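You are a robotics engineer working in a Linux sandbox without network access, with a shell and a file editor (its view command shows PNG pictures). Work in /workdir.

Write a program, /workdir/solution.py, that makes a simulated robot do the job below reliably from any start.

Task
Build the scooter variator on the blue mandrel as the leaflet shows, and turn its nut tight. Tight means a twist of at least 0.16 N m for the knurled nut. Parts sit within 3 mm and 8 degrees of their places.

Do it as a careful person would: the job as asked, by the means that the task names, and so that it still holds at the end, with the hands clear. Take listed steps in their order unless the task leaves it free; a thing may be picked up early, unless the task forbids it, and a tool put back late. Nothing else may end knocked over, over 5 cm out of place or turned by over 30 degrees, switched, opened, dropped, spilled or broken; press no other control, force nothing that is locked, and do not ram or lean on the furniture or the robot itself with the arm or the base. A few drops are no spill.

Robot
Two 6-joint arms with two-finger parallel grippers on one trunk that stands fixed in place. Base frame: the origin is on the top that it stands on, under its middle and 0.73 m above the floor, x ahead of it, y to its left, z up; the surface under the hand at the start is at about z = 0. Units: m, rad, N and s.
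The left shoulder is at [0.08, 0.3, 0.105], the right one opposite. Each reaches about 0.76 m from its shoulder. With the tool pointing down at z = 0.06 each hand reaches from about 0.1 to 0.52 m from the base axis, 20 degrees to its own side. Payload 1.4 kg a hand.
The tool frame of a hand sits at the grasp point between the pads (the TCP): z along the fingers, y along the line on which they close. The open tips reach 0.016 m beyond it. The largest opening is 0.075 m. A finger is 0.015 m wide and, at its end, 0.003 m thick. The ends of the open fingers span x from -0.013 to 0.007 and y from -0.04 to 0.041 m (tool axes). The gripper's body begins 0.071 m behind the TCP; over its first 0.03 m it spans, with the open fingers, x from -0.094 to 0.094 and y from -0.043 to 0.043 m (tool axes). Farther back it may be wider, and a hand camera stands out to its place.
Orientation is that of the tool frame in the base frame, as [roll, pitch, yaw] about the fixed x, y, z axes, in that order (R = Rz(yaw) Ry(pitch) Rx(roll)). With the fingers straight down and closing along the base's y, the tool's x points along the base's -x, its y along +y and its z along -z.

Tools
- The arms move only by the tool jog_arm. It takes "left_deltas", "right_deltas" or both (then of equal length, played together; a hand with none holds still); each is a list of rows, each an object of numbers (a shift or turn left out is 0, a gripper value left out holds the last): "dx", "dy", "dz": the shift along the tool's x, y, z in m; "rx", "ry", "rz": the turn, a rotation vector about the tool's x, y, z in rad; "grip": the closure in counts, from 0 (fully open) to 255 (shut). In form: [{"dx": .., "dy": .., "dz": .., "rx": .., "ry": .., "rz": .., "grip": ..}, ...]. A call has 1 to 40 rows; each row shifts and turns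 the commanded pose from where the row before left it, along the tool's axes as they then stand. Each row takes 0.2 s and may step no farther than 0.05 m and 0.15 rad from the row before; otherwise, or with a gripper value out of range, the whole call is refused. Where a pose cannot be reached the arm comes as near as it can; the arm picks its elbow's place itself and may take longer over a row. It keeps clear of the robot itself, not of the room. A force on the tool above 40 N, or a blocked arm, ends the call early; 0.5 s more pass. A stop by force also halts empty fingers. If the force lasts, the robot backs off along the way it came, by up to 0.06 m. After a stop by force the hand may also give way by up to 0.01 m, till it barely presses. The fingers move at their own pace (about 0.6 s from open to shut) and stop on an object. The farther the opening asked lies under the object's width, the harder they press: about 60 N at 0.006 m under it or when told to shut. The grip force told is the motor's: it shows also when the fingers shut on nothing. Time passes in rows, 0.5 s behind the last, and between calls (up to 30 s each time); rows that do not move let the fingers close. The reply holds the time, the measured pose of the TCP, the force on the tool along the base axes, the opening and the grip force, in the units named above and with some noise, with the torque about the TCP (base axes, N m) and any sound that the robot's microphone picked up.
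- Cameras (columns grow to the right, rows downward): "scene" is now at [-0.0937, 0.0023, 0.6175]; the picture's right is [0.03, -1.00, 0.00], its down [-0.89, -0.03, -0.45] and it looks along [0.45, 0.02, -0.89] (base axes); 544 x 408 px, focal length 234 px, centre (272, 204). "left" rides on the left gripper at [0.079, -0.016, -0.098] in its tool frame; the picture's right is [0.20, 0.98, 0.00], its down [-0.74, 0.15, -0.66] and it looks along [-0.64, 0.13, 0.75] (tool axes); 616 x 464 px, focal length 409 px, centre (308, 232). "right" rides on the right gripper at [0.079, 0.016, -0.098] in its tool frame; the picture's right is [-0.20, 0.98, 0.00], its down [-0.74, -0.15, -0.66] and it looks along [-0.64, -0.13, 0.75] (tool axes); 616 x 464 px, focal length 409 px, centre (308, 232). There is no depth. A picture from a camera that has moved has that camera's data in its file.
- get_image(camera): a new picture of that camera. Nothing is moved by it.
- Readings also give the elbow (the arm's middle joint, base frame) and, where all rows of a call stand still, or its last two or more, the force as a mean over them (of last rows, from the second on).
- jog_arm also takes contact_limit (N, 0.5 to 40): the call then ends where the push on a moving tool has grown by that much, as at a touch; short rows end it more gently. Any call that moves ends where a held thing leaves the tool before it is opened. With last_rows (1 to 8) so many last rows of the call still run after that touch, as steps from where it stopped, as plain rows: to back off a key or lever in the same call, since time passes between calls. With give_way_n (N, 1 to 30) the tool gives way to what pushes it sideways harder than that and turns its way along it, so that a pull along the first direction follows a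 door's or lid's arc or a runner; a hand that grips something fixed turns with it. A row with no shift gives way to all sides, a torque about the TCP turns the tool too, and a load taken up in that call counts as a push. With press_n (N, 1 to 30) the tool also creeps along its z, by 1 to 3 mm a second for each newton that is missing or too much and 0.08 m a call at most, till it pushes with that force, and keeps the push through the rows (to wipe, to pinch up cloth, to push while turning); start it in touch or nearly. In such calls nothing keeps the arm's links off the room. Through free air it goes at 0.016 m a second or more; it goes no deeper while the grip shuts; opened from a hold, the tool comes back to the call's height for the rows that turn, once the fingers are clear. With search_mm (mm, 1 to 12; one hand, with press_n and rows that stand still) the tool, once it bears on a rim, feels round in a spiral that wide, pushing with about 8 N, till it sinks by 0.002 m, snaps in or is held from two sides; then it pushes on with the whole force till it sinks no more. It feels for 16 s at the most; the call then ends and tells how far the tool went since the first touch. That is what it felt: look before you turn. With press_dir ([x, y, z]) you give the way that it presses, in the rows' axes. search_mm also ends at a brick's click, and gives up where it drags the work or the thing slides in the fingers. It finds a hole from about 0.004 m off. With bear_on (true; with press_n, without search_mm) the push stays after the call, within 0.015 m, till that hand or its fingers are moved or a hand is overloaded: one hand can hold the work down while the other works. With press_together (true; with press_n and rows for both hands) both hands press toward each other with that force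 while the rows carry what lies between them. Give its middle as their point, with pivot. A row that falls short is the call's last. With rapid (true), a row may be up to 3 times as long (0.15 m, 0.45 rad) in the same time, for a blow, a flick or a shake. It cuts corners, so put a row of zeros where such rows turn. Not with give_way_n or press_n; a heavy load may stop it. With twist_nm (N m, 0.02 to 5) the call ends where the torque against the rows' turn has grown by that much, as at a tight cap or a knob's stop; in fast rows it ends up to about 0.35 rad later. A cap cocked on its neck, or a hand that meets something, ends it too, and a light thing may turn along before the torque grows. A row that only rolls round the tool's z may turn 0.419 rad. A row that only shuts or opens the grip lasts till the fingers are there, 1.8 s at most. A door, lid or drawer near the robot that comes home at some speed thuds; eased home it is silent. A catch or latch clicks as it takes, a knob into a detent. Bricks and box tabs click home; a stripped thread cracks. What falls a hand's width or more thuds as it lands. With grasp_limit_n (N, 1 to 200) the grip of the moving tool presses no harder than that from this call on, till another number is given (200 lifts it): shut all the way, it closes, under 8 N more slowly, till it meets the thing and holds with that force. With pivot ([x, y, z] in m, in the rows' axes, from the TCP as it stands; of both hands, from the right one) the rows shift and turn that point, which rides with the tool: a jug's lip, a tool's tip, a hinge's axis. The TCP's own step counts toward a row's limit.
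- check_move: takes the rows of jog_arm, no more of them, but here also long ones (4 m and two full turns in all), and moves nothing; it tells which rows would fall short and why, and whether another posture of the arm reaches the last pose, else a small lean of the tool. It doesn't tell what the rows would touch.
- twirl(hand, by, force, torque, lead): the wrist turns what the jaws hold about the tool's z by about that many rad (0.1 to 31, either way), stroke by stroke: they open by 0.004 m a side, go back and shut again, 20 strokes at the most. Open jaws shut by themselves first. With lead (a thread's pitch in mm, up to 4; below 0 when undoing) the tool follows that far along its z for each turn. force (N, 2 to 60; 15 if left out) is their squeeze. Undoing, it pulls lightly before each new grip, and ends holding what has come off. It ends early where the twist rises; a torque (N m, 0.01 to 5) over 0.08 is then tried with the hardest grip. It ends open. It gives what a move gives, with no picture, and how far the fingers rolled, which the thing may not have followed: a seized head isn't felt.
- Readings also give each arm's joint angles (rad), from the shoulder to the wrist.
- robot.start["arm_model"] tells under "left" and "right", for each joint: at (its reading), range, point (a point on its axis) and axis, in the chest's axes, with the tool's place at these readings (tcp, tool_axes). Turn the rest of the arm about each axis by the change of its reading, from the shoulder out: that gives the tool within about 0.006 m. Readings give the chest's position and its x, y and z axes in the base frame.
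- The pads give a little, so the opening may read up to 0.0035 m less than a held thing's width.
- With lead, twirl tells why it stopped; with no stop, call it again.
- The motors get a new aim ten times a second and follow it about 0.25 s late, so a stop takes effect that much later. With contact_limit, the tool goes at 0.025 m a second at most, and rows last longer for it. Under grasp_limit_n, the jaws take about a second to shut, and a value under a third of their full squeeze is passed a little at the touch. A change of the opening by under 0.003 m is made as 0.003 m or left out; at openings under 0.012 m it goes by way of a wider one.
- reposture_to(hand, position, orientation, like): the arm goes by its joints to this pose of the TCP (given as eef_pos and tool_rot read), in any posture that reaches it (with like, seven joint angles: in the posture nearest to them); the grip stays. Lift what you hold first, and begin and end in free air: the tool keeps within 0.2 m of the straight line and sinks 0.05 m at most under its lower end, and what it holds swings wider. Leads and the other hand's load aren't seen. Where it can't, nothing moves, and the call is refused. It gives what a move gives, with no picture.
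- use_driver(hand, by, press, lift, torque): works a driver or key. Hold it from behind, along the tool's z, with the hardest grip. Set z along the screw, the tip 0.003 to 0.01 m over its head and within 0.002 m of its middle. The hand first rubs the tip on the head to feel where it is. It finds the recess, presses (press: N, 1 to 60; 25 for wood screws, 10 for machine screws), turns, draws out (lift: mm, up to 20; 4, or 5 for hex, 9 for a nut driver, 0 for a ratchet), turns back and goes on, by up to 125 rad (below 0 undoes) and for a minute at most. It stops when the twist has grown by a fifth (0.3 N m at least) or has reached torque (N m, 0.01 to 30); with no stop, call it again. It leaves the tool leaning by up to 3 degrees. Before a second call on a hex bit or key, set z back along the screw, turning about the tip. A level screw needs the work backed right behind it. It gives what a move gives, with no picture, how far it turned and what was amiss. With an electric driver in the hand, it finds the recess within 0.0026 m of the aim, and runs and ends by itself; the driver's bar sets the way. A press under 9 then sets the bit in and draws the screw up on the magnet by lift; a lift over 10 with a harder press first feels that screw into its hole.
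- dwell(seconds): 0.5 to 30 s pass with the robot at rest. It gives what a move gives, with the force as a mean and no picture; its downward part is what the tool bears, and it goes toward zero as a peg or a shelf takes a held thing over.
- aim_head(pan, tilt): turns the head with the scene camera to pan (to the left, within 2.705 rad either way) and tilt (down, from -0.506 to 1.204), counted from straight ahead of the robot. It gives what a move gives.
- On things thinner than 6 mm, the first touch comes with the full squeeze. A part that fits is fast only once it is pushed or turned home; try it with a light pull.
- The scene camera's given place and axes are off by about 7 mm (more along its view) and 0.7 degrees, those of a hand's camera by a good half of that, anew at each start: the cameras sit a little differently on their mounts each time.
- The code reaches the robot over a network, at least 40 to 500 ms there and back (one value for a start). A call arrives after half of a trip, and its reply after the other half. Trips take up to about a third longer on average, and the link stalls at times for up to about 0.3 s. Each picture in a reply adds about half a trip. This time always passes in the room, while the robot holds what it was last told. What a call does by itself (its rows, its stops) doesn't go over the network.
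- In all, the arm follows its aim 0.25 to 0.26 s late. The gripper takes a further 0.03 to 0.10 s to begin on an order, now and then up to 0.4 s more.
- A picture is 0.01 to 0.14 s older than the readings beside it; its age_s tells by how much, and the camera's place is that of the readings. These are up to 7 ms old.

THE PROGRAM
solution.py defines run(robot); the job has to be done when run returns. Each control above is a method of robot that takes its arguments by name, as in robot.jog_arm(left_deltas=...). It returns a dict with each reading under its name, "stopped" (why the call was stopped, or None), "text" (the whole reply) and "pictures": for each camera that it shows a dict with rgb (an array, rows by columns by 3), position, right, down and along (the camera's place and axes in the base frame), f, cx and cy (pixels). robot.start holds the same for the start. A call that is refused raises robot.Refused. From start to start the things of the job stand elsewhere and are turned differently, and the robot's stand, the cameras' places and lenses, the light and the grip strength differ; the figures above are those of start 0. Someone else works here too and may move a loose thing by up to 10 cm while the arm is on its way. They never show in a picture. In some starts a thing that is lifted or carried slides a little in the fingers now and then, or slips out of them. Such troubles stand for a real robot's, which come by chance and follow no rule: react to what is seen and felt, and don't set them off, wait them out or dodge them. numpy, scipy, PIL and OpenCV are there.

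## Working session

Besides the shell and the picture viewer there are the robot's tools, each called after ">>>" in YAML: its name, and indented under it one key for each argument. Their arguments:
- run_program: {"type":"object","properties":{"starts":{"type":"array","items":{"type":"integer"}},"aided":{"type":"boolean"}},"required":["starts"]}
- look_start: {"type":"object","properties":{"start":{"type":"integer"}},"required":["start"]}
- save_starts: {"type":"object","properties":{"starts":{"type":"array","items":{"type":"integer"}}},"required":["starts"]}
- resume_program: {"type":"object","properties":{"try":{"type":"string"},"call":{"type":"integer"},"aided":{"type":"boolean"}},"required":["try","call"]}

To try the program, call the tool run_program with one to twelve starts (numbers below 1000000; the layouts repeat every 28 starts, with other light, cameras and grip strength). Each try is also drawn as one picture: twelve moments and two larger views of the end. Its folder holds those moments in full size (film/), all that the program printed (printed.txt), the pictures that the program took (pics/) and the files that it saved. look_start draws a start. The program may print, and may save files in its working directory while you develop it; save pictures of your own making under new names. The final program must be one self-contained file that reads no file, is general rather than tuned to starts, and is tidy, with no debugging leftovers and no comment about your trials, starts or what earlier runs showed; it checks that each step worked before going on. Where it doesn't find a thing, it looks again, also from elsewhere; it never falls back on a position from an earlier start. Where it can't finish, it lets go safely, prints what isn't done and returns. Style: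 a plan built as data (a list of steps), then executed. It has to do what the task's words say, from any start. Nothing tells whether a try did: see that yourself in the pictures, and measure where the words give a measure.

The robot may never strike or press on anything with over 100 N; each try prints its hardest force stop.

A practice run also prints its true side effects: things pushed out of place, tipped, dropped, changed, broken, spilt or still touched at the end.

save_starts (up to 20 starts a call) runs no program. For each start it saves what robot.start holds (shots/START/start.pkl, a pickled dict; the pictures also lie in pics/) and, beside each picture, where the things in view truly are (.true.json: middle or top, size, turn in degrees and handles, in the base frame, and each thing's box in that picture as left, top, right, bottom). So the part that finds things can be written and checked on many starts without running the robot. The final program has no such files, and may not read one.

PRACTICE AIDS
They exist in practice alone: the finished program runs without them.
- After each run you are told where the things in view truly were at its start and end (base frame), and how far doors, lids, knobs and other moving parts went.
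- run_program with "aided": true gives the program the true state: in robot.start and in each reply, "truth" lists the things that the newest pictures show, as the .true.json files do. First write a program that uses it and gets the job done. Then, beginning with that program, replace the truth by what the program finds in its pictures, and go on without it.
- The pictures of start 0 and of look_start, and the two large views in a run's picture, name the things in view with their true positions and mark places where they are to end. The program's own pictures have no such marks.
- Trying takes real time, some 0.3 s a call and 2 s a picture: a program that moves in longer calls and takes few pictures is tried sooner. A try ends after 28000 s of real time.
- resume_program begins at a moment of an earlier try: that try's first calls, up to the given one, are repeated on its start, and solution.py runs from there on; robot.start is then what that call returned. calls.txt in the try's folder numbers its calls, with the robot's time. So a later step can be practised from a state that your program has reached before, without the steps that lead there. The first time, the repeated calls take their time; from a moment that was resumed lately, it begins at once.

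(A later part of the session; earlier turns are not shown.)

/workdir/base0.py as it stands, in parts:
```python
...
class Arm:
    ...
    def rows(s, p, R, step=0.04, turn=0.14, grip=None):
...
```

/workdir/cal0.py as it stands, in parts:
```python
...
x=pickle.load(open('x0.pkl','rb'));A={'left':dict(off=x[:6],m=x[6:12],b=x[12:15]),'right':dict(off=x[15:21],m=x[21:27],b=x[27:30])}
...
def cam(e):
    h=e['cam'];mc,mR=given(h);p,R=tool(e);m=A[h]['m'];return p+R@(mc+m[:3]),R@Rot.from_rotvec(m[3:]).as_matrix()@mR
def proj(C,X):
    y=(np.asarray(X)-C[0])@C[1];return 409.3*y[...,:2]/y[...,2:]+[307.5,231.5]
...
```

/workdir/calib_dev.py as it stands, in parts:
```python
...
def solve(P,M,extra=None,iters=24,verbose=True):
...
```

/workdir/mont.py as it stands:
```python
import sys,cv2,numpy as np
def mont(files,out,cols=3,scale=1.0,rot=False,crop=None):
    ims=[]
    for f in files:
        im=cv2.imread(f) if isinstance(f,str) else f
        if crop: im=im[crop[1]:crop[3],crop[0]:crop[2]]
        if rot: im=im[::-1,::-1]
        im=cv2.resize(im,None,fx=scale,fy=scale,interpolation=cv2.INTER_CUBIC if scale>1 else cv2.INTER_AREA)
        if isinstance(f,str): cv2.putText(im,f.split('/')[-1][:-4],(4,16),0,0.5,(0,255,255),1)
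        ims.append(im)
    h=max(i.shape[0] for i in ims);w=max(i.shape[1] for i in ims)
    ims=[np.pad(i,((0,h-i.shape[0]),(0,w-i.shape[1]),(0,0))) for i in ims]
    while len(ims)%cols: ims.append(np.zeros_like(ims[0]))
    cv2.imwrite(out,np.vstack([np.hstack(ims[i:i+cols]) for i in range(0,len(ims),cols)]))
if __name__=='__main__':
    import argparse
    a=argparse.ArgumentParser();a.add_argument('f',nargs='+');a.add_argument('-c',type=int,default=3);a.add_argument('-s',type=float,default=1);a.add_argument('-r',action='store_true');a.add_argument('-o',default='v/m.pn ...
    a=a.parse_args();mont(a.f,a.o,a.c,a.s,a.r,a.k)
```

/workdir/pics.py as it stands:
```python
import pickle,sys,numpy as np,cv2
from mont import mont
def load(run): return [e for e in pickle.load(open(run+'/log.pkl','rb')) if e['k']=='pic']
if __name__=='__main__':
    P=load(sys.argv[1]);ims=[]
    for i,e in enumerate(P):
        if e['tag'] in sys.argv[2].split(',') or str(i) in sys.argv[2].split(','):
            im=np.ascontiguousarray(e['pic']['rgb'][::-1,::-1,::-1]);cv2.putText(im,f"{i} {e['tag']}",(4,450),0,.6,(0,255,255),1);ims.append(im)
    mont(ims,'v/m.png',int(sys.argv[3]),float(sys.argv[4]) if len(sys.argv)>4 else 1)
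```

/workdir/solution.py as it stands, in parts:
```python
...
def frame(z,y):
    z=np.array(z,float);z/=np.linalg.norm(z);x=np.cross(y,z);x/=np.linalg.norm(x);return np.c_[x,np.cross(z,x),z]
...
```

```bash
cd /workdir; cat > src/a_geom.py <<'E'
MM = 1e-3
UPWARD = np.array([0.0, 0.0, 1.0])
DOWN = np.diag([-1.0, 1.0, -1.0])


def rot_x(a):
    c, s = np.cos(a), np.sin(a)
    return np.array([[1, 0, 0], [0, c, -s], [0, s, c]])


def rot_y(a):
    c, s = np.cos(a), np.sin(a)
    return np.array([[c, 0, s], [0, 1, 0], [-s, 0, c]])


def rot_z(a):
    c, s = np.cos(a), np.sin(a)
    return np.array([[c, -s, 0], [s, c, 0], [0, 0, 1]])


def exp(vector):
    return cv2.Rodrigues(np.asarray(vector, float))[0]


def log(matrix):
    return Rotation.from_matrix(matrix).as_rotvec()


def unit(v):
    return v / (np.linalg.norm(v, axis=-1, keepdims=True) + 1e-12)


def wrap(angle, period=2 * np.pi):
    return (angle + period / 2) % period - period / 2


def angle_between(a, b):
    return np.arccos(np.clip(unit(a) @ unit(b), -1, 1))


class Pose:
    """A rigid transform: place p and axes R (as columns)."""

    def __init__(self, p=(0, 0, 0), R=np.eye(3)):
        self.p, self.R = np.array(p, float), np.array(R, float)

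    def __matmul__(self, other):
        return Pose(self.p + self.R @ other.p, self.R @ other.R)

    def __call__(self, points):
        return np.asarray(points) @ self.R.T + self.p

    def inv(self):
        return Pose(-self.R.T @ self.p, self.R.T)

    def shifted(self, shift):
        return Pose(self.p + shift, self.R)

    def raised(self, height):
        return self.shifted(height * UPWARD)

    def nudged(self, twist):
        return Pose(self.p + twist[:3], exp(twist[3:]) @ self.R)

    def toward(self, other, share):
        return self.nudged(share * (other - self))

    def __sub__(self, other):
        return np.r_[self.p - other.p, log(self.R @ other.R.T)]

    @property
    def yaw(self):
        return np.arctan2(self.R[1, 0], self.R[0, 0])


def spin(angle):
    return Pose(R=rot_z(angle))
E
cat > src/b_shape.py <<'E'
class Shape:
    """A solid that lies between a lower and an upper height map, with its sharp edges.

    It is built from turned profiles and prisms that are given in mm; it works in m.
    """

    CELL = 0.25

    def __init__(self, reach):
        self.reach = reach
        line = np.arange(-reach, reach + self.CELL, self.CELL, dtype=np.float32)
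        self.x, self.y = np.meshgrid(line, line, indexing='ij')
        self.low = np.full(self.x.shape, 1e3, np.float32)
        self.high = np.full(self.x.shape, -1e3, np.float32)
        self.points, self.tangents = np.zeros((0, 3)), np.zeros((0, 3))
        self.flanks = []
        self.spacing = max(0.8, reach / 25)

    def _fill(self, inside, low, high):
        self.low = np.where(inside, np.minimum(self.low, low), self.low).astype(np.float32)
        self.high = np.where(inside, np.maximum(self.high, high), self.high).astype(np.float32)

    def _edge(self, points, tangents):
        self.points = np.r_[self.points, points * MM]
        self.tangents = np.r_[self.tangents, unit(tangents) + 0 * points]

    def line(self, a, b):
        a, b = np.array(a, float), np.array(b, float)
        count = max(1, round(np.linalg.norm(b - a) / self.spacing))
        self._edge(a + (b - a) * ((np.arange(count) + 0.5) / count)[:, None], b - a)
        return self

    def circle(self, radius, z):
        a = np.linspace(0, 2 * np.pi, max(24, round(2 * np.pi * radius / self.spacing)), endpoint=False)
        self._edge(np.c_[radius * np.cos(a), radius * np.sin(a), z + 0 * a], np.c_[-np.sin(a), np.cos(a), 0 * a])
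        return self

    def turned(self, *profile):
        """Adds a solid of revolution; the profile lists (radius, lower z, upper z) from the inside out."""
        radius, low, high = np.array(profile, float).T
        r = np.hypot(self.x, self.y)
        self._fill((r >= radius[0]) & (r <= radius[-1]), np.interp(r, radius, low), np.interp(r, radius, high))
        for z, outward in ((low, -1), (high, 1)):
            steps = np.c_[np.diff(radius), np.diff(z)]
            slope = np.r_[outward * np.pi / 2, np.arctan2(steps[:, 1], steps[:, 0]), -outward * np.pi / 2]
            moves = np.r_[True, np.hypot(*steps.T) > 0, True]
            for k in np.flatnonzero(moves[:-1]):
                following = slope[k + 1 + np.argmax(moves[k + 1:])]
                if radius[k] > 0 and abs(following - slope[k]) > 0.4:
                    self.circle(radius[k], z[k])
            self.flanks += [(radius[k], z[k], z[k + 1]) for k in range(len(steps))
                            if steps[k, 0] == 0 and outward * steps[k, 1] < 0]
        self.flanks.append((radius[-1], low[-1], high[-1]))
        return self

    def prism(self, outline, low, high, turns=1, first=0.0):
        """Adds copies round the z axis of an upright prism; its faces may slope (one height per corner)."""
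        outline = np.array(outline, float)
        low, high = low + 0 * outline[:, 0], high + 0 * outline[:, 0]
        for turn in range(turns):
            xy = outline @ rot_z(first + 2 * np.pi * turn / turns)[:2, :2].T
            inside = np.zeros(self.x.shape, np.uint8)
            cv2.fillPoly(inside, [np.round((xy[:, ::-1] + self.reach) / self.CELL * 16).astype(np.int32)], 1, shift=4)
            planes = np.linalg.lstsq(np.c_[xy, np.ones(len(xy))], np.c_[low, high], rcond=None)[0].T
            self._fill(inside > 0, *(a * self.x + b * self.y + c for a, b, c in planes))
            for k in range(len(xy)):
                for z in (low, high):
                    self.line([*xy[k - 1], z[k - 1]], [*xy[k], z[k]])
                if angle_between(xy[k - 1] - xy[k - 2], xy[k] - xy[k - 1]) > 0.5:
                    self.line([*xy[k - 1], low[k - 1]], [*xy[k - 1], high[k - 1]])
        return self

    def contains(self, points, depth=0.3):
        """Tells which points lie more than about `depth` mm inside."""
        mm = points / MM
        cell = np.clip(((mm[..., :2] + self.reach) / self.CELL + 0.5).astype(int), 0, len(self.x) - 1)
        i, j = cell[..., 0], cell[..., 1]
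        return (mm[..., 2] > self.low[i, j] + depth) & (mm[..., 2] < self.high[i, j] - depth)

    def hides(self, points, eye):
        """Tells which points this solid hides from the eye; all in its own frame."""
        rays = unit(eye - points)
        radius = 1.5 * max(self.reach, self.high.max() / 1.2) * MM
        nearest = -(points * rays).sum(1)
        begin = np.maximum(nearest - radius, 0.9 * MM)
        length = np.maximum(np.minimum(nearest + radius, np.linalg.norm(eye - points, axis=1)) - begin, 0)
        along = begin[:, None] + length[:, None] * np.linspace(0, 1, 60) ** 1.5
        return self.contains(points[:, None] + along[..., None] * rays[:, None]).any(1)

    def outline(self, eye):
        """The edge points and tangents that are seen from the eye, with the silhouettes of round flanks."""
        points, tangents = [self.points], [self.tangents]
        bearing, distance = np.arctan2(eye[1], eye[0]), np.hypot(eye[0], eye[1])
        for radius, a, b in self.flanks:
            if distance > 1.3 * radius * MM and abs(b - a) > 2:
                z = np.arange(min(a, b) + 0.7, max(a, b) - 0.3, self.spacing)
                for side in (-1, 1):
                    at = bearing + side * np.arccos(radius * MM / distance)
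                    points.append(np.c_[radius * np.cos(at) + 0 * z, radius * np.sin(at) + 0 * z, z] * MM)
                    tangents.append(np.tile(UPWARD, (len(z), 1)))
        points, tangents = np.concatenate(points), np.concatenate(tangents)
        seen = ~self.hides(points, eye)
        return points[seen], tangents[seen]


def box(x0, x1, half_width):
    return [(x0, -half_width), (x1, -half_width), (x1, half_width), (x0, half_width)]


def slotted(x0, x1, half_width, slot_from, half_slot):
    return [(x0, -half_width), (x1, -half_width), (x1, -half_slot), (slot_from, -half_slot),
            (slot_from, half_slot), (x1, half_slot), (x1, half_width), (x0, half_width)]


def notched_disc(radius, notch_from, half_notch):
    outline = []
    for k in range(3):
        arc = np.linspace(np.arcsin(half_notch / radius), 2 * np.pi / 3 - np.arcsin(half_notch / radius), 20)
        corners = [(notch_from, -half_notch), (notch_from, half_notch), *(radius * np.c_[np.cos(arc), np.sin(arc)])]
        outline += list(np.array(corners) @ rot_z(2 * np.pi * k / 3)[:2, :2].T)
    return outline
E
cat > src/head.py <<'E'
import cv2
import numpy as np
from scipy.sparse import coo_matrix
from scipy.spatial.transform import Rotation
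E
cat > geo.py <<'E'
from cal0 import cam,tool,proj,rect
from pics import *
for f in ('head','a_geom','b_shape'): exec(open(f'/workdir/src/{f}.py').read())
from scipy.optimize import least_squares
P5=load('runs/005_start0');P6=load('runs/006_start0')
def over(e,sh,pose,C=None,zoom=3,pad=12):
    C=C or e.get('C') or cam(e);pts,_=sh.outline(pose.inv()(C[0]));uv=proj(C,pose(pts));lo=np.maximum(uv.min(0)-pad,0).astype(int);hi=np.minimum(uv.max(0)+pad,[616,464]).astype(int)
    im=e['pic']['rgb'][lo[1]:hi[1],lo[0]:hi[0],::-1];im=(255*(im/max(120,np.percentile(im,99.5))).clip(0,1)**.75).astype(np.uint8);z=zoom if zoom<20 else zoom/max(im.shape[:2]);im=cv2.resize(im,None,fx=z,fy=z,interpolation=cv2.INTER_CUBIC)
    for u in (uv-lo+.5)*z-.5: cv2.circle(im,tuple(np.round(u*4).astype(int)),3,(255,0,255),-1,cv2.LINE_AA,2)
    return im[::-1,::-1].copy()
def targets(e,uv,n,R):
    if 'g' not in e: e['g']=cv2.GaussianBlur(np.log(e['pic']['rgb'].astype(np.float32)+20),(0,0),.6)
    t=np.arange(-R-.5,R+.6,.25);P=(uv[:,None]+t[:,None]*n[:,None]).astype(np.float32);v=cv2.remap(e['g'],P[...,0].copy(),P[...,1].copy(),cv2.INTER_CUBIC)
    g=np.linalg.norm(v[:,4:]-v[:,:-4],axis=-1);t=t[2:-2];pk=np.zeros_like(g,bool);pk[:,1:-1]=(g[:,1:-1]>g[:,:-2])&(g[:,1:-1]>=g[:,2:])
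    s=pk*g/(g+.06)*np.exp(-(t/R*1.3)**2);k=s.argmax(1);return t[k],(s.max(1)>.3)*s.max(1)*(uv>2).all(1)*(uv<[613,461]).all(1)
def fitshape(es,make,par,free,pose,yaw=False,Rs=(8,6,4,3,2,2,1.5,1.5),zfree=True):
    par=dict(par);n=len(es);x=np.zeros(len(free)+4+3*n);Cs=[cam(e) for e in es]
    for it,R in enumerate(Rs):
        sh=make(**par);rows=[];rs=[];shs=[make(**{**par,k:par[k]+1e-3}) for k in free]
        for i,e in enumerate(es):
            C=(Cs[i][0]+x[len(free)+4+3*i:][:3],Cs[i][1]);e['C']=C;eye=pose.inv()(C[0]);pts,tg=sh.outline(eye);X=pose(pts);uv=proj(C,X);t2=proj(C,pose(pts+1e-4*tg))-uv;nr=unit(t2[:,::-1]*[1,-1])
            t,w=targets(e,uv,nr,R);w=w/(1+(t/R*2)**2);J=np.zeros((len(t),len(x)));d=lambda X2:((proj(C,X2)-uv)*nr).sum(1)
            for k,s2 in enumerate(shs):
                s2.hides=lambda p,e_:np.zeros(len(p),bool);p2,_=s2.outline(eye);from scipy.spatial import cKDTree;dd,j=cKDTree(p2).query(pts);J[:,k]=d(pose(p2[j]))/1e-3*(dd<1e-5)*(it>1)
            for k in range(3): J[:,len(free)+k]=d(X+1e-6*np.eye(3)[k])/1e-6;J[:,len(free)+4+3*i+k]=-J[:,len(free)+k]
            J[:,len(free)+3]=d(pose.nudged(np.r_[0,0,0,0,0,1e-5])(pts))/1e-5*yaw;rows.append(J*np.sqrt(w)[:,None]);rs.append(t*np.sqrt(w))
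        J=np.vstack(rows);r=np.concatenate(rs);pw=np.r_[np.ones(len(free))*1.,1,1,1 if zfree else 1e12,1,np.full(3*n,1/.0004**2)];x[:len(free)+4]=0
        dx=np.linalg.solve(J.T@J+np.diag(pw),J.T@r-pw*x);x+=dx
        for k,f in enumerate(free): par[f]=round(float(par[f]+dx[k]),2)
        pose=pose.nudged(np.r_[dx[len(free):][:3],0,0,dx[len(free)+3]])
    print(par,(pose.p*1000).round(1),round(np.degrees(pose.yaw),1),(x[len(free)+4:]*1000).round(1),'rms',r.std().round(2))
    return make(**par),pose
E
cat > g1.py <<'E'
from geo import *
def mandrel(rc=15,zc=44,zb=26,ch=2,rs=7,zs=110,rt=6,ct=1,z0=2):
    return Shape(58).turned((0,z0,130),(rt-ct,z0,130),(rt,z0,130-ct),(rt,z0,zs+1),(rs,z0,zs),(rs,z0,zc),(rc,z0,zc),(rc,z0,zb),(55-ch,z0,zb),(55,z0,zb-ch))
es=[P5[i] for i in (8,9,10,7)];sh,po=fitshape(es,mandrel,dict(rc=15,zc=44,zb=26,ch=2,rs=7,zs=110,rt=6,ct=1,z0=2),['rc','zc','zb','ch','rs','zs','rt','z0'],Pose([.276,.046,.001]))
mont([over(e,sh,po,zoom=640) for e in es[:3]],'v/m.png',3)
E
python3 g1.py
```

```text
{'rc': 14.87, 'zc': 43.43, 'zb': 25.69, 'ch': 2.05, 'rs': 7.05, 'zs': 110.41, 'rt': 5.83, 'ct': 1, 'z0': 1.67} [277.   44.9   1.1] 0.0 [-0.7 -0.  -0.2 -1.2 -0.8  0.1  1.3 -0.9 -0.4  0.6  1.7  0.5] rms 0.2
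```

View /workdir/v/m.png

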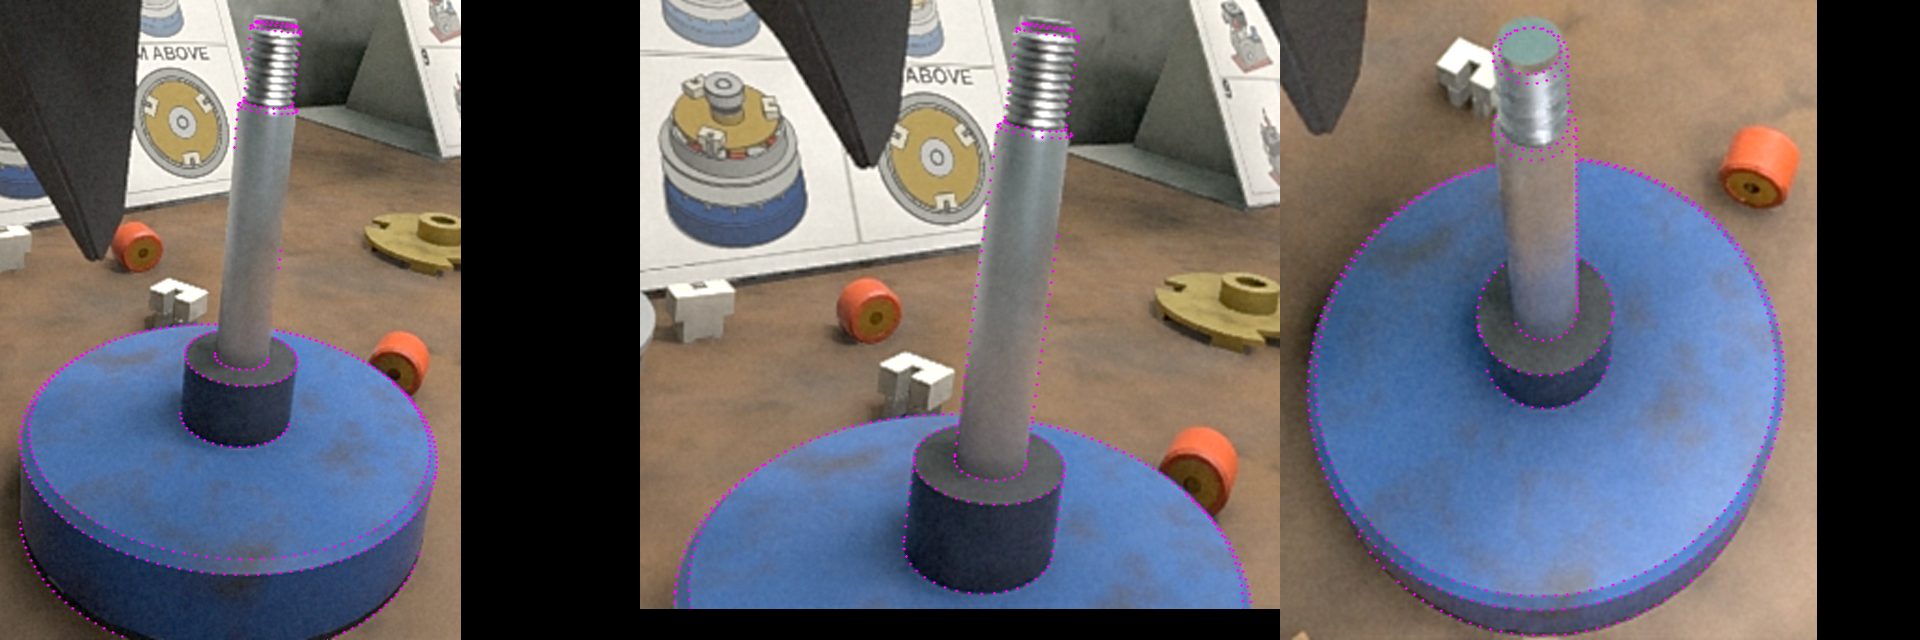

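```bash
cd /workdir && ls -la && ls src runs && wc -l *.py src/*.py
```

```text
total 100
drwxr-xr-x  8 agent agent 4096 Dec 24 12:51 .
drwxr-xr-x 22 root  root  4096 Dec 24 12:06 ..
-rw-r--r--  1 agent agent 4295 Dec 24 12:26 ba.py
-rw-r--r--  1 agent agent 1844 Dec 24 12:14 base0.py
-rw-r--r--  1 agent agent 3377 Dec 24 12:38 base1.py
-rw-r--r--  1 agent agent 1843 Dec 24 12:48 cal0.py
-rw-r--r--  1 agent agent 4959 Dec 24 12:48 calib_dev.py
-rw-r--r--  1 agent agent 3778 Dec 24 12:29 fit1.py
-rw-r--r--  1 agent agent  475 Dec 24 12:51 g1.py
-rw-r--r--  1 agent agent 2994 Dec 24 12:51 geo.py
-rw-r--r--  1 agent agent 1483 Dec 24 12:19 kin.py
-rw-r--r--  1 agent agent 1135 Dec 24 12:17 mont.py
drwxr-xr-x  2 agent agent 4096 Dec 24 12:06 pics
-rw-r--r--  1 agent agent  546 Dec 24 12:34 pics.py
-rw-r--r--  1 agent agent 3120 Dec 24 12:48 prof.py
drwxr-xr-x  6 agent agent 4096 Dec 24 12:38 runs
drwxr-xr-x 30 agent agent 4096 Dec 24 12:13 shots
-rw-r--r--  1 agent agent 6692 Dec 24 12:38 solution.py
drwxr-xr-x  2 agent agent 4096 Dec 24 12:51 src
drwxr-xr-x  3 agent agent 4096 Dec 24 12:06 start0
drwxr-xr-x  2 agent agent 4096 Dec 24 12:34 v
-rw-r--r--  1 agent agent 2696 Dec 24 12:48 x0.pkl
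runs:
003_start0
004_start0
005_start0
006_start0

src:
a_geom.py
b_shape.py
head.py
   72 ba.py
   34 base0.py
   62 base1.py
   26 cal0.py
   74 calib_dev.py
   55 fit1.py
    5 g1.py
   32 geo.py
   26 kin.py
   18 mont.py
    9 pics.py
   40 prof.py
  113 solution.py
   77 src/a_geom.py
  121 src/b_shape.py
    4 src/head.py
  768 total
```

```bash
cd /workdir && cat kin.py src/head.py src/a_geom.py src/b_shape.py
```

```text
import numpy as np
from scipy.spatial.transform import Rotation as Rot
def rx(a): c,s=np.cos(a),np.sin(a); return np.array([[1,0,0],[0,c,-s],[0,s,c]])
def ry(a): c,s=np.cos(a),np.sin(a); return np.array([[c,0,s],[0,1,0],[-s,0,c]])
def rz(a): c,s=np.cos(a),np.sin(a); return np.array([[c,-s,0],[s,c,0],[0,0,1]])
DOWN=np.diag([-1.,1,-1])
SIDE={'left':1,'right':-1}
LO=np.array([-2.583,-1.536,0.035,-1.536,0.035,-2.059]);HI=np.array([3.019,2.059,3.054,1.536,3.107,2.059])
UP,FORE,BEND,LINK=0.264,np.hypot(.245,.06),np.arctan2(.06,.245),0.074
TOOL=np.array([0.044,0,0.1663])
def fk(h,q):
    s=SIDE[h];Z=rz(-s*q[0]);f=q[1]+q[2]-BEND;ph=q[1]+q[2]+q[3]
    r=0.02+UP*np.sin(q[1])+FORE*np.sin(f)+LINK*np.sin(ph);z=0.105+UP*np.cos(q[1])+FORE*np.cos(f)+LINK*np.cos(ph)
    R=Z@ry(ph-np.pi)@rx(s*(q[4]-np.pi/2))@rz(s*q[5])@DOWN
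    return np.array([0.06,0.3*s,0])+Z@[r,0,z]+R@TOOL,R
def ik(h,p,R):
    s=SIDE[h];W=p-R@TOOL-[0.06,0.3*s,0.105];psi=np.arctan2(W[1],W[0]);A=rz(-psi)@R@DOWN
    pit=np.arctan2(A[0,2],A[2,2]);q5=-np.arcsin(np.clip(A[1,2],-1,1));q6=np.arctan2(A[1,0],A[1,1]);ph=pit+np.pi
    r=np.hypot(W[0],W[1])-0.02-LINK*np.sin(ph);z=W[2]-LINK*np.cos(ph)
    c=(r*r+z*z-UP**2-FORE**2)/(2*UP*FORE)
    if abs(c)>1: return None
    e=np.arccos(c);q2=np.arctan2(r,z)-np.arctan2(FORE*np.sin(e),UP+FORE*np.cos(e));q3=e+BEND
    return np.array([-s*psi,q2,q3,ph-q2-q3,np.pi/2+s*q5,s*q6])
def margin(h,p,R):
    q=ik(h,p,R)
    return -9 if q is None else min((q-LO).min(),(HI-q).min())
import cv2
import numpy as np
from scipy.sparse import coo_matrix
from scipy.spatial.transform import Rotation
MM = 1e-3
UPWARD = np.array([0.0, 0.0, 1.0])
DOWN = np.diag([-1.0, 1.0, -1.0])


def rot_x(a):
    c, s = np.cos(a), np.sin(a)
    return np.array([[1, 0, 0], [0, c, -s], [0, s, c]])


def rot_y(a):
    c, s = np.cos(a), np.sin(a)
    return np.array([[c, 0, s], [0, 1, 0], [-s, 0, c]])


def rot_z(a):
    c, s = np.cos(a), np.sin(a)
    return np.array([[c, -s, 0], [s, c, 0], [0, 0, 1]])


def exp(vector):
    return cv2.Rodrigues(np.asarray(vector, float))[0]


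def log(matrix):
    return Rotation.from_matrix(matrix).as_rotvec()


def unit(v):
    return v / (np.linalg.norm(v, axis=-1, keepdims=True) + 1e-12)


def wrap(angle, period=2 * np.pi):
    return (angle + period / 2) % period - period / 2


def angle_between(a, b):
    return np.arccos(np.clip(unit(a) @ unit(b), -1, 1))


class Pose:
    """A rigid transform: place p and axes R (as columns)."""

    def __init__(self, p=(0, 0, 0), R=np.eye(3)):
        self.p, self.R = np.array(p, float), np.array(R, float)

    def __matmul__(self, other):
        return Pose(self.p + self.R @ other.p, self.R @ other.R)

    def __call__(self, points):
        return np.asarray(points) @ self.R.T + self.p

    def inv(self):
        return Pose(-self.R.T @ self.p, self.R.T)

    def shifted(self, shift):
        return Pose(self.p + shift, self.R)

    def raised(self, height):
        return self.shifted(height * UPWARD)

    def nudged(self, twist):
        return Pose(self.p + twist[:3], exp(twist[3:]) @ self.R)

    def toward(self, other, share):
        return self.nudged(share * (other - self))

    def __sub__(self, other):
        return np.r_[self.p - other.p, log(self.R @ other.R.T)]

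    @property
    def yaw(self):
        return np.arctan2(self.R[1, 0], self.R[0, 0])


def spin(angle):
    return Pose(R=rot_z(angle))
class Shape:
    """A solid that lies between a lower and an upper height map, with its sharp edges.

    It is built from turned profiles and prisms that are given in mm; it works in m.
    """

    CELL = 0.25

    def __init__(self, reach):
        self.reach = reach
        line = np.arange(-reach, reach + self.CELL, self.CELL, dtype=np.float32)
        self.x, self.y = np.meshgrid(line, line, indexing='ij')
        self.low = np.full(self.x.shape, 1e3, np.float32)
        self.high = np.full(self.x.shape, -1e3, np.float32)
        self.points, self.tangents = np.zeros((0, 3)), np.zeros((0, 3))
        self.flanks = []
        self.spacing = max(0.8, reach / 25)

    def _fill(self, inside, low, high):
        self.low = np.where(inside, np.minimum(self.low, low), self.low).astype(np.float32)
        self.high = np.where(inside, np.maximum(self.high, high), self.high).astype(np.float32)

    def _edge(self, points, tangents):
        self.points = np.r_[self.points, points * MM]
        self.tangents = np.r_[self.tangents, unit(tangents) + 0 * points]

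    def line(self, a, b):
        a, b = np.array(a, float), np.array(b, float)
        count = max(1, round(np.linalg.norm(b - a) / self.spacing))
        self._edge(a + (b - a) * ((np.arange(count) + 0.5) / count)[:, None], b - a)
        return self

    def circle(self, radius, z):
        a = np.linspace(0, 2 * np.pi, max(24, round(2 * np.pi * radius / self.spacing)), endpoint=False)
        self._edge(np.c_[radius * np.cos(a), radius * np.sin(a), z + 0 * a], np.c_[-np.sin(a), np.cos(a), 0 * a])
        return self

    def turned(self, *profile):
        """Adds a solid of revolution; the profile lists (radius, lower z, upper z) from the inside out."""
        radius, low, high = np.array(profile, float).T
        r = np.hypot(self.x, self.y)
        self._fill((r >= radius[0]) & (r <= radius[-1]), np.interp(r, radius, low), np.interp(r, radius, high))
        for z, outward in ((low, -1), (high, 1)):
            steps = np.c_[np.diff(radius), np.diff(z)]
            slope = np.r_[outward * np.pi / 2, np.arctan2(steps[:, 1], steps[:, 0]), -outward * np.pi / 2]
            moves = np.r_[True, np.hypot(*steps.T) > 0, True]
            for k in np.flatnonzero(moves[:-1]):
                following = slope[k + 1 + np.argmax(moves[k + 1:])]
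                if radius[k] > 0 and abs(following - slope[k]) > 0.4:
                    self.circle(radius[k], z[k])
            self.flanks += [(radius[k], z[k], z[k + 1]) for k in range(len(steps))
                            if steps[k, 0] == 0 and outward * steps[k, 1] < 0]
        self.flanks.append((radius[-1], low[-1], high[-1]))
        return self

    def prism(self, outline, low, high, turns=1, first=0.0):
        """Adds copies round the z axis of an upright prism; its faces may slope (one height per corner)."""
        outline = np.array(outline, float)
        low, high = low + 0 * outline[:, 0], high + 0 * outline[:, 0]
        for turn in range(turns):
            xy = outline @ rot_z(first + 2 * np.pi * turn / turns)[:2, :2].T
            inside = np.zeros(self.x.shape, np.uint8)
            cv2.fillPoly(inside, [np.round((xy[:, ::-1] + self.reach) / self.CELL * 16).astype(np.int32)], 1, shift=4)
            planes = np.linalg.lstsq(np.c_[xy, np.ones(len(xy))], np.c_[low, high], rcond=None)[0].T
            self._fill(inside > 0, *(a * self.x + b * self.y + c for a, b, c in planes))
            for k in range(len(xy)):
                for z in (low, high):
                    self.line([*xy[k - 1], z[k - 1]], [*xy[k], z[k]])
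                if angle_between(xy[k - 1] - xy[k - 2], xy[k] - xy[k - 1]) > 0.5:
                    self.line([*xy[k - 1], low[k - 1]], [*xy[k - 1], high[k - 1]])
        return self

    def contains(self, points, depth=0.3):
        """Tells which points lie more than about `depth` mm inside."""
        mm = points / MM
        cell = np.clip(((mm[..., :2] + self.reach) / self.CELL + 0.5).astype(int), 0, len(self.x) - 1)
        i, j = cell[..., 0], cell[..., 1]
        return (mm[..., 2] > self.low[i, j] + depth) & (mm[..., 2] < self.high[i, j] - depth)

    def hides(self, points, eye):
        """Tells which points this solid hides from the eye; all in its own frame."""
        rays = unit(eye - points)
        radius = 1.5 * max(self.reach, self.high.max() / 1.2) * MM
        nearest = -(points * rays).sum(1)
        begin = np.maximum(nearest - radius, 0.9 * MM)
        length = np.maximum(np.minimum(nearest + radius, np.linalg.norm(eye - points, axis=1)) - begin, 0)
        along = begin[:, None] + length[:, None] * np.linspace(0, 1, 60) ** 1.5
        return self.contains(points[:, None] + along[..., None] * rays[:, None]).any(1)

    def outline(self, eye):
        """The edge points and tangents that are seen from the eye, with the silhouettes of round flanks."""
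        points, tangents = [self.points], [self.tangents]
        bearing, distance = np.arctan2(eye[1], eye[0]), np.hypot(eye[0], eye[1])
        for radius, a, b in self.flanks:
            if distance > 1.3 * radius * MM and abs(b - a) > 2:
                z = np.arange(min(a, b) + 0.7, max(a, b) - 0.3, self.spacing)
                for side in (-1, 1):
                    at = bearing + side * np.arccos(radius * MM / distance)
                    points.append(np.c_[radius * np.cos(at) + 0 * z, radius * np.sin(at) + 0 * z, z] * MM)
                    tangents.append(np.tile(UPWARD, (len(z), 1)))
        points, tangents = np.concatenate(points), np.concatenate(tangents)
        seen = ~self.hides(points, eye)
        return points[seen], tangents[seen]


def box(x0, x1, half_width):
    return [(x0, -half_width), (x1, -half_width), (x1, half_width), (x0, half_width)]


def slotted(x0, x1, half_width, slot_from, half_slot):
    return [(x0, -half_width), (x1, -half_width), (x1, -half_slot), (slot_from, -half_slot),
            (slot_from, half_slot), (x1, half_slot), (x1, half_width), (x0, half_width)]


def notched_disc(radius, notch_from, half_notch):
    outline = []
    for k in range(3):
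        arc = np.linspace(np.arcsin(half_notch / radius), 2 * np.pi / 3 - np.arcsin(half_notch / radius), 20)
        corners = [(notch_from, -half_notch), (notch_from, half_notch), *(radius * np.c_[np.cos(arc), np.sin(arc)])]
        outline += list(np.array(corners) @ rot_z(2 * np.pi * k / 3)[:2, :2].T)
    return outline
```

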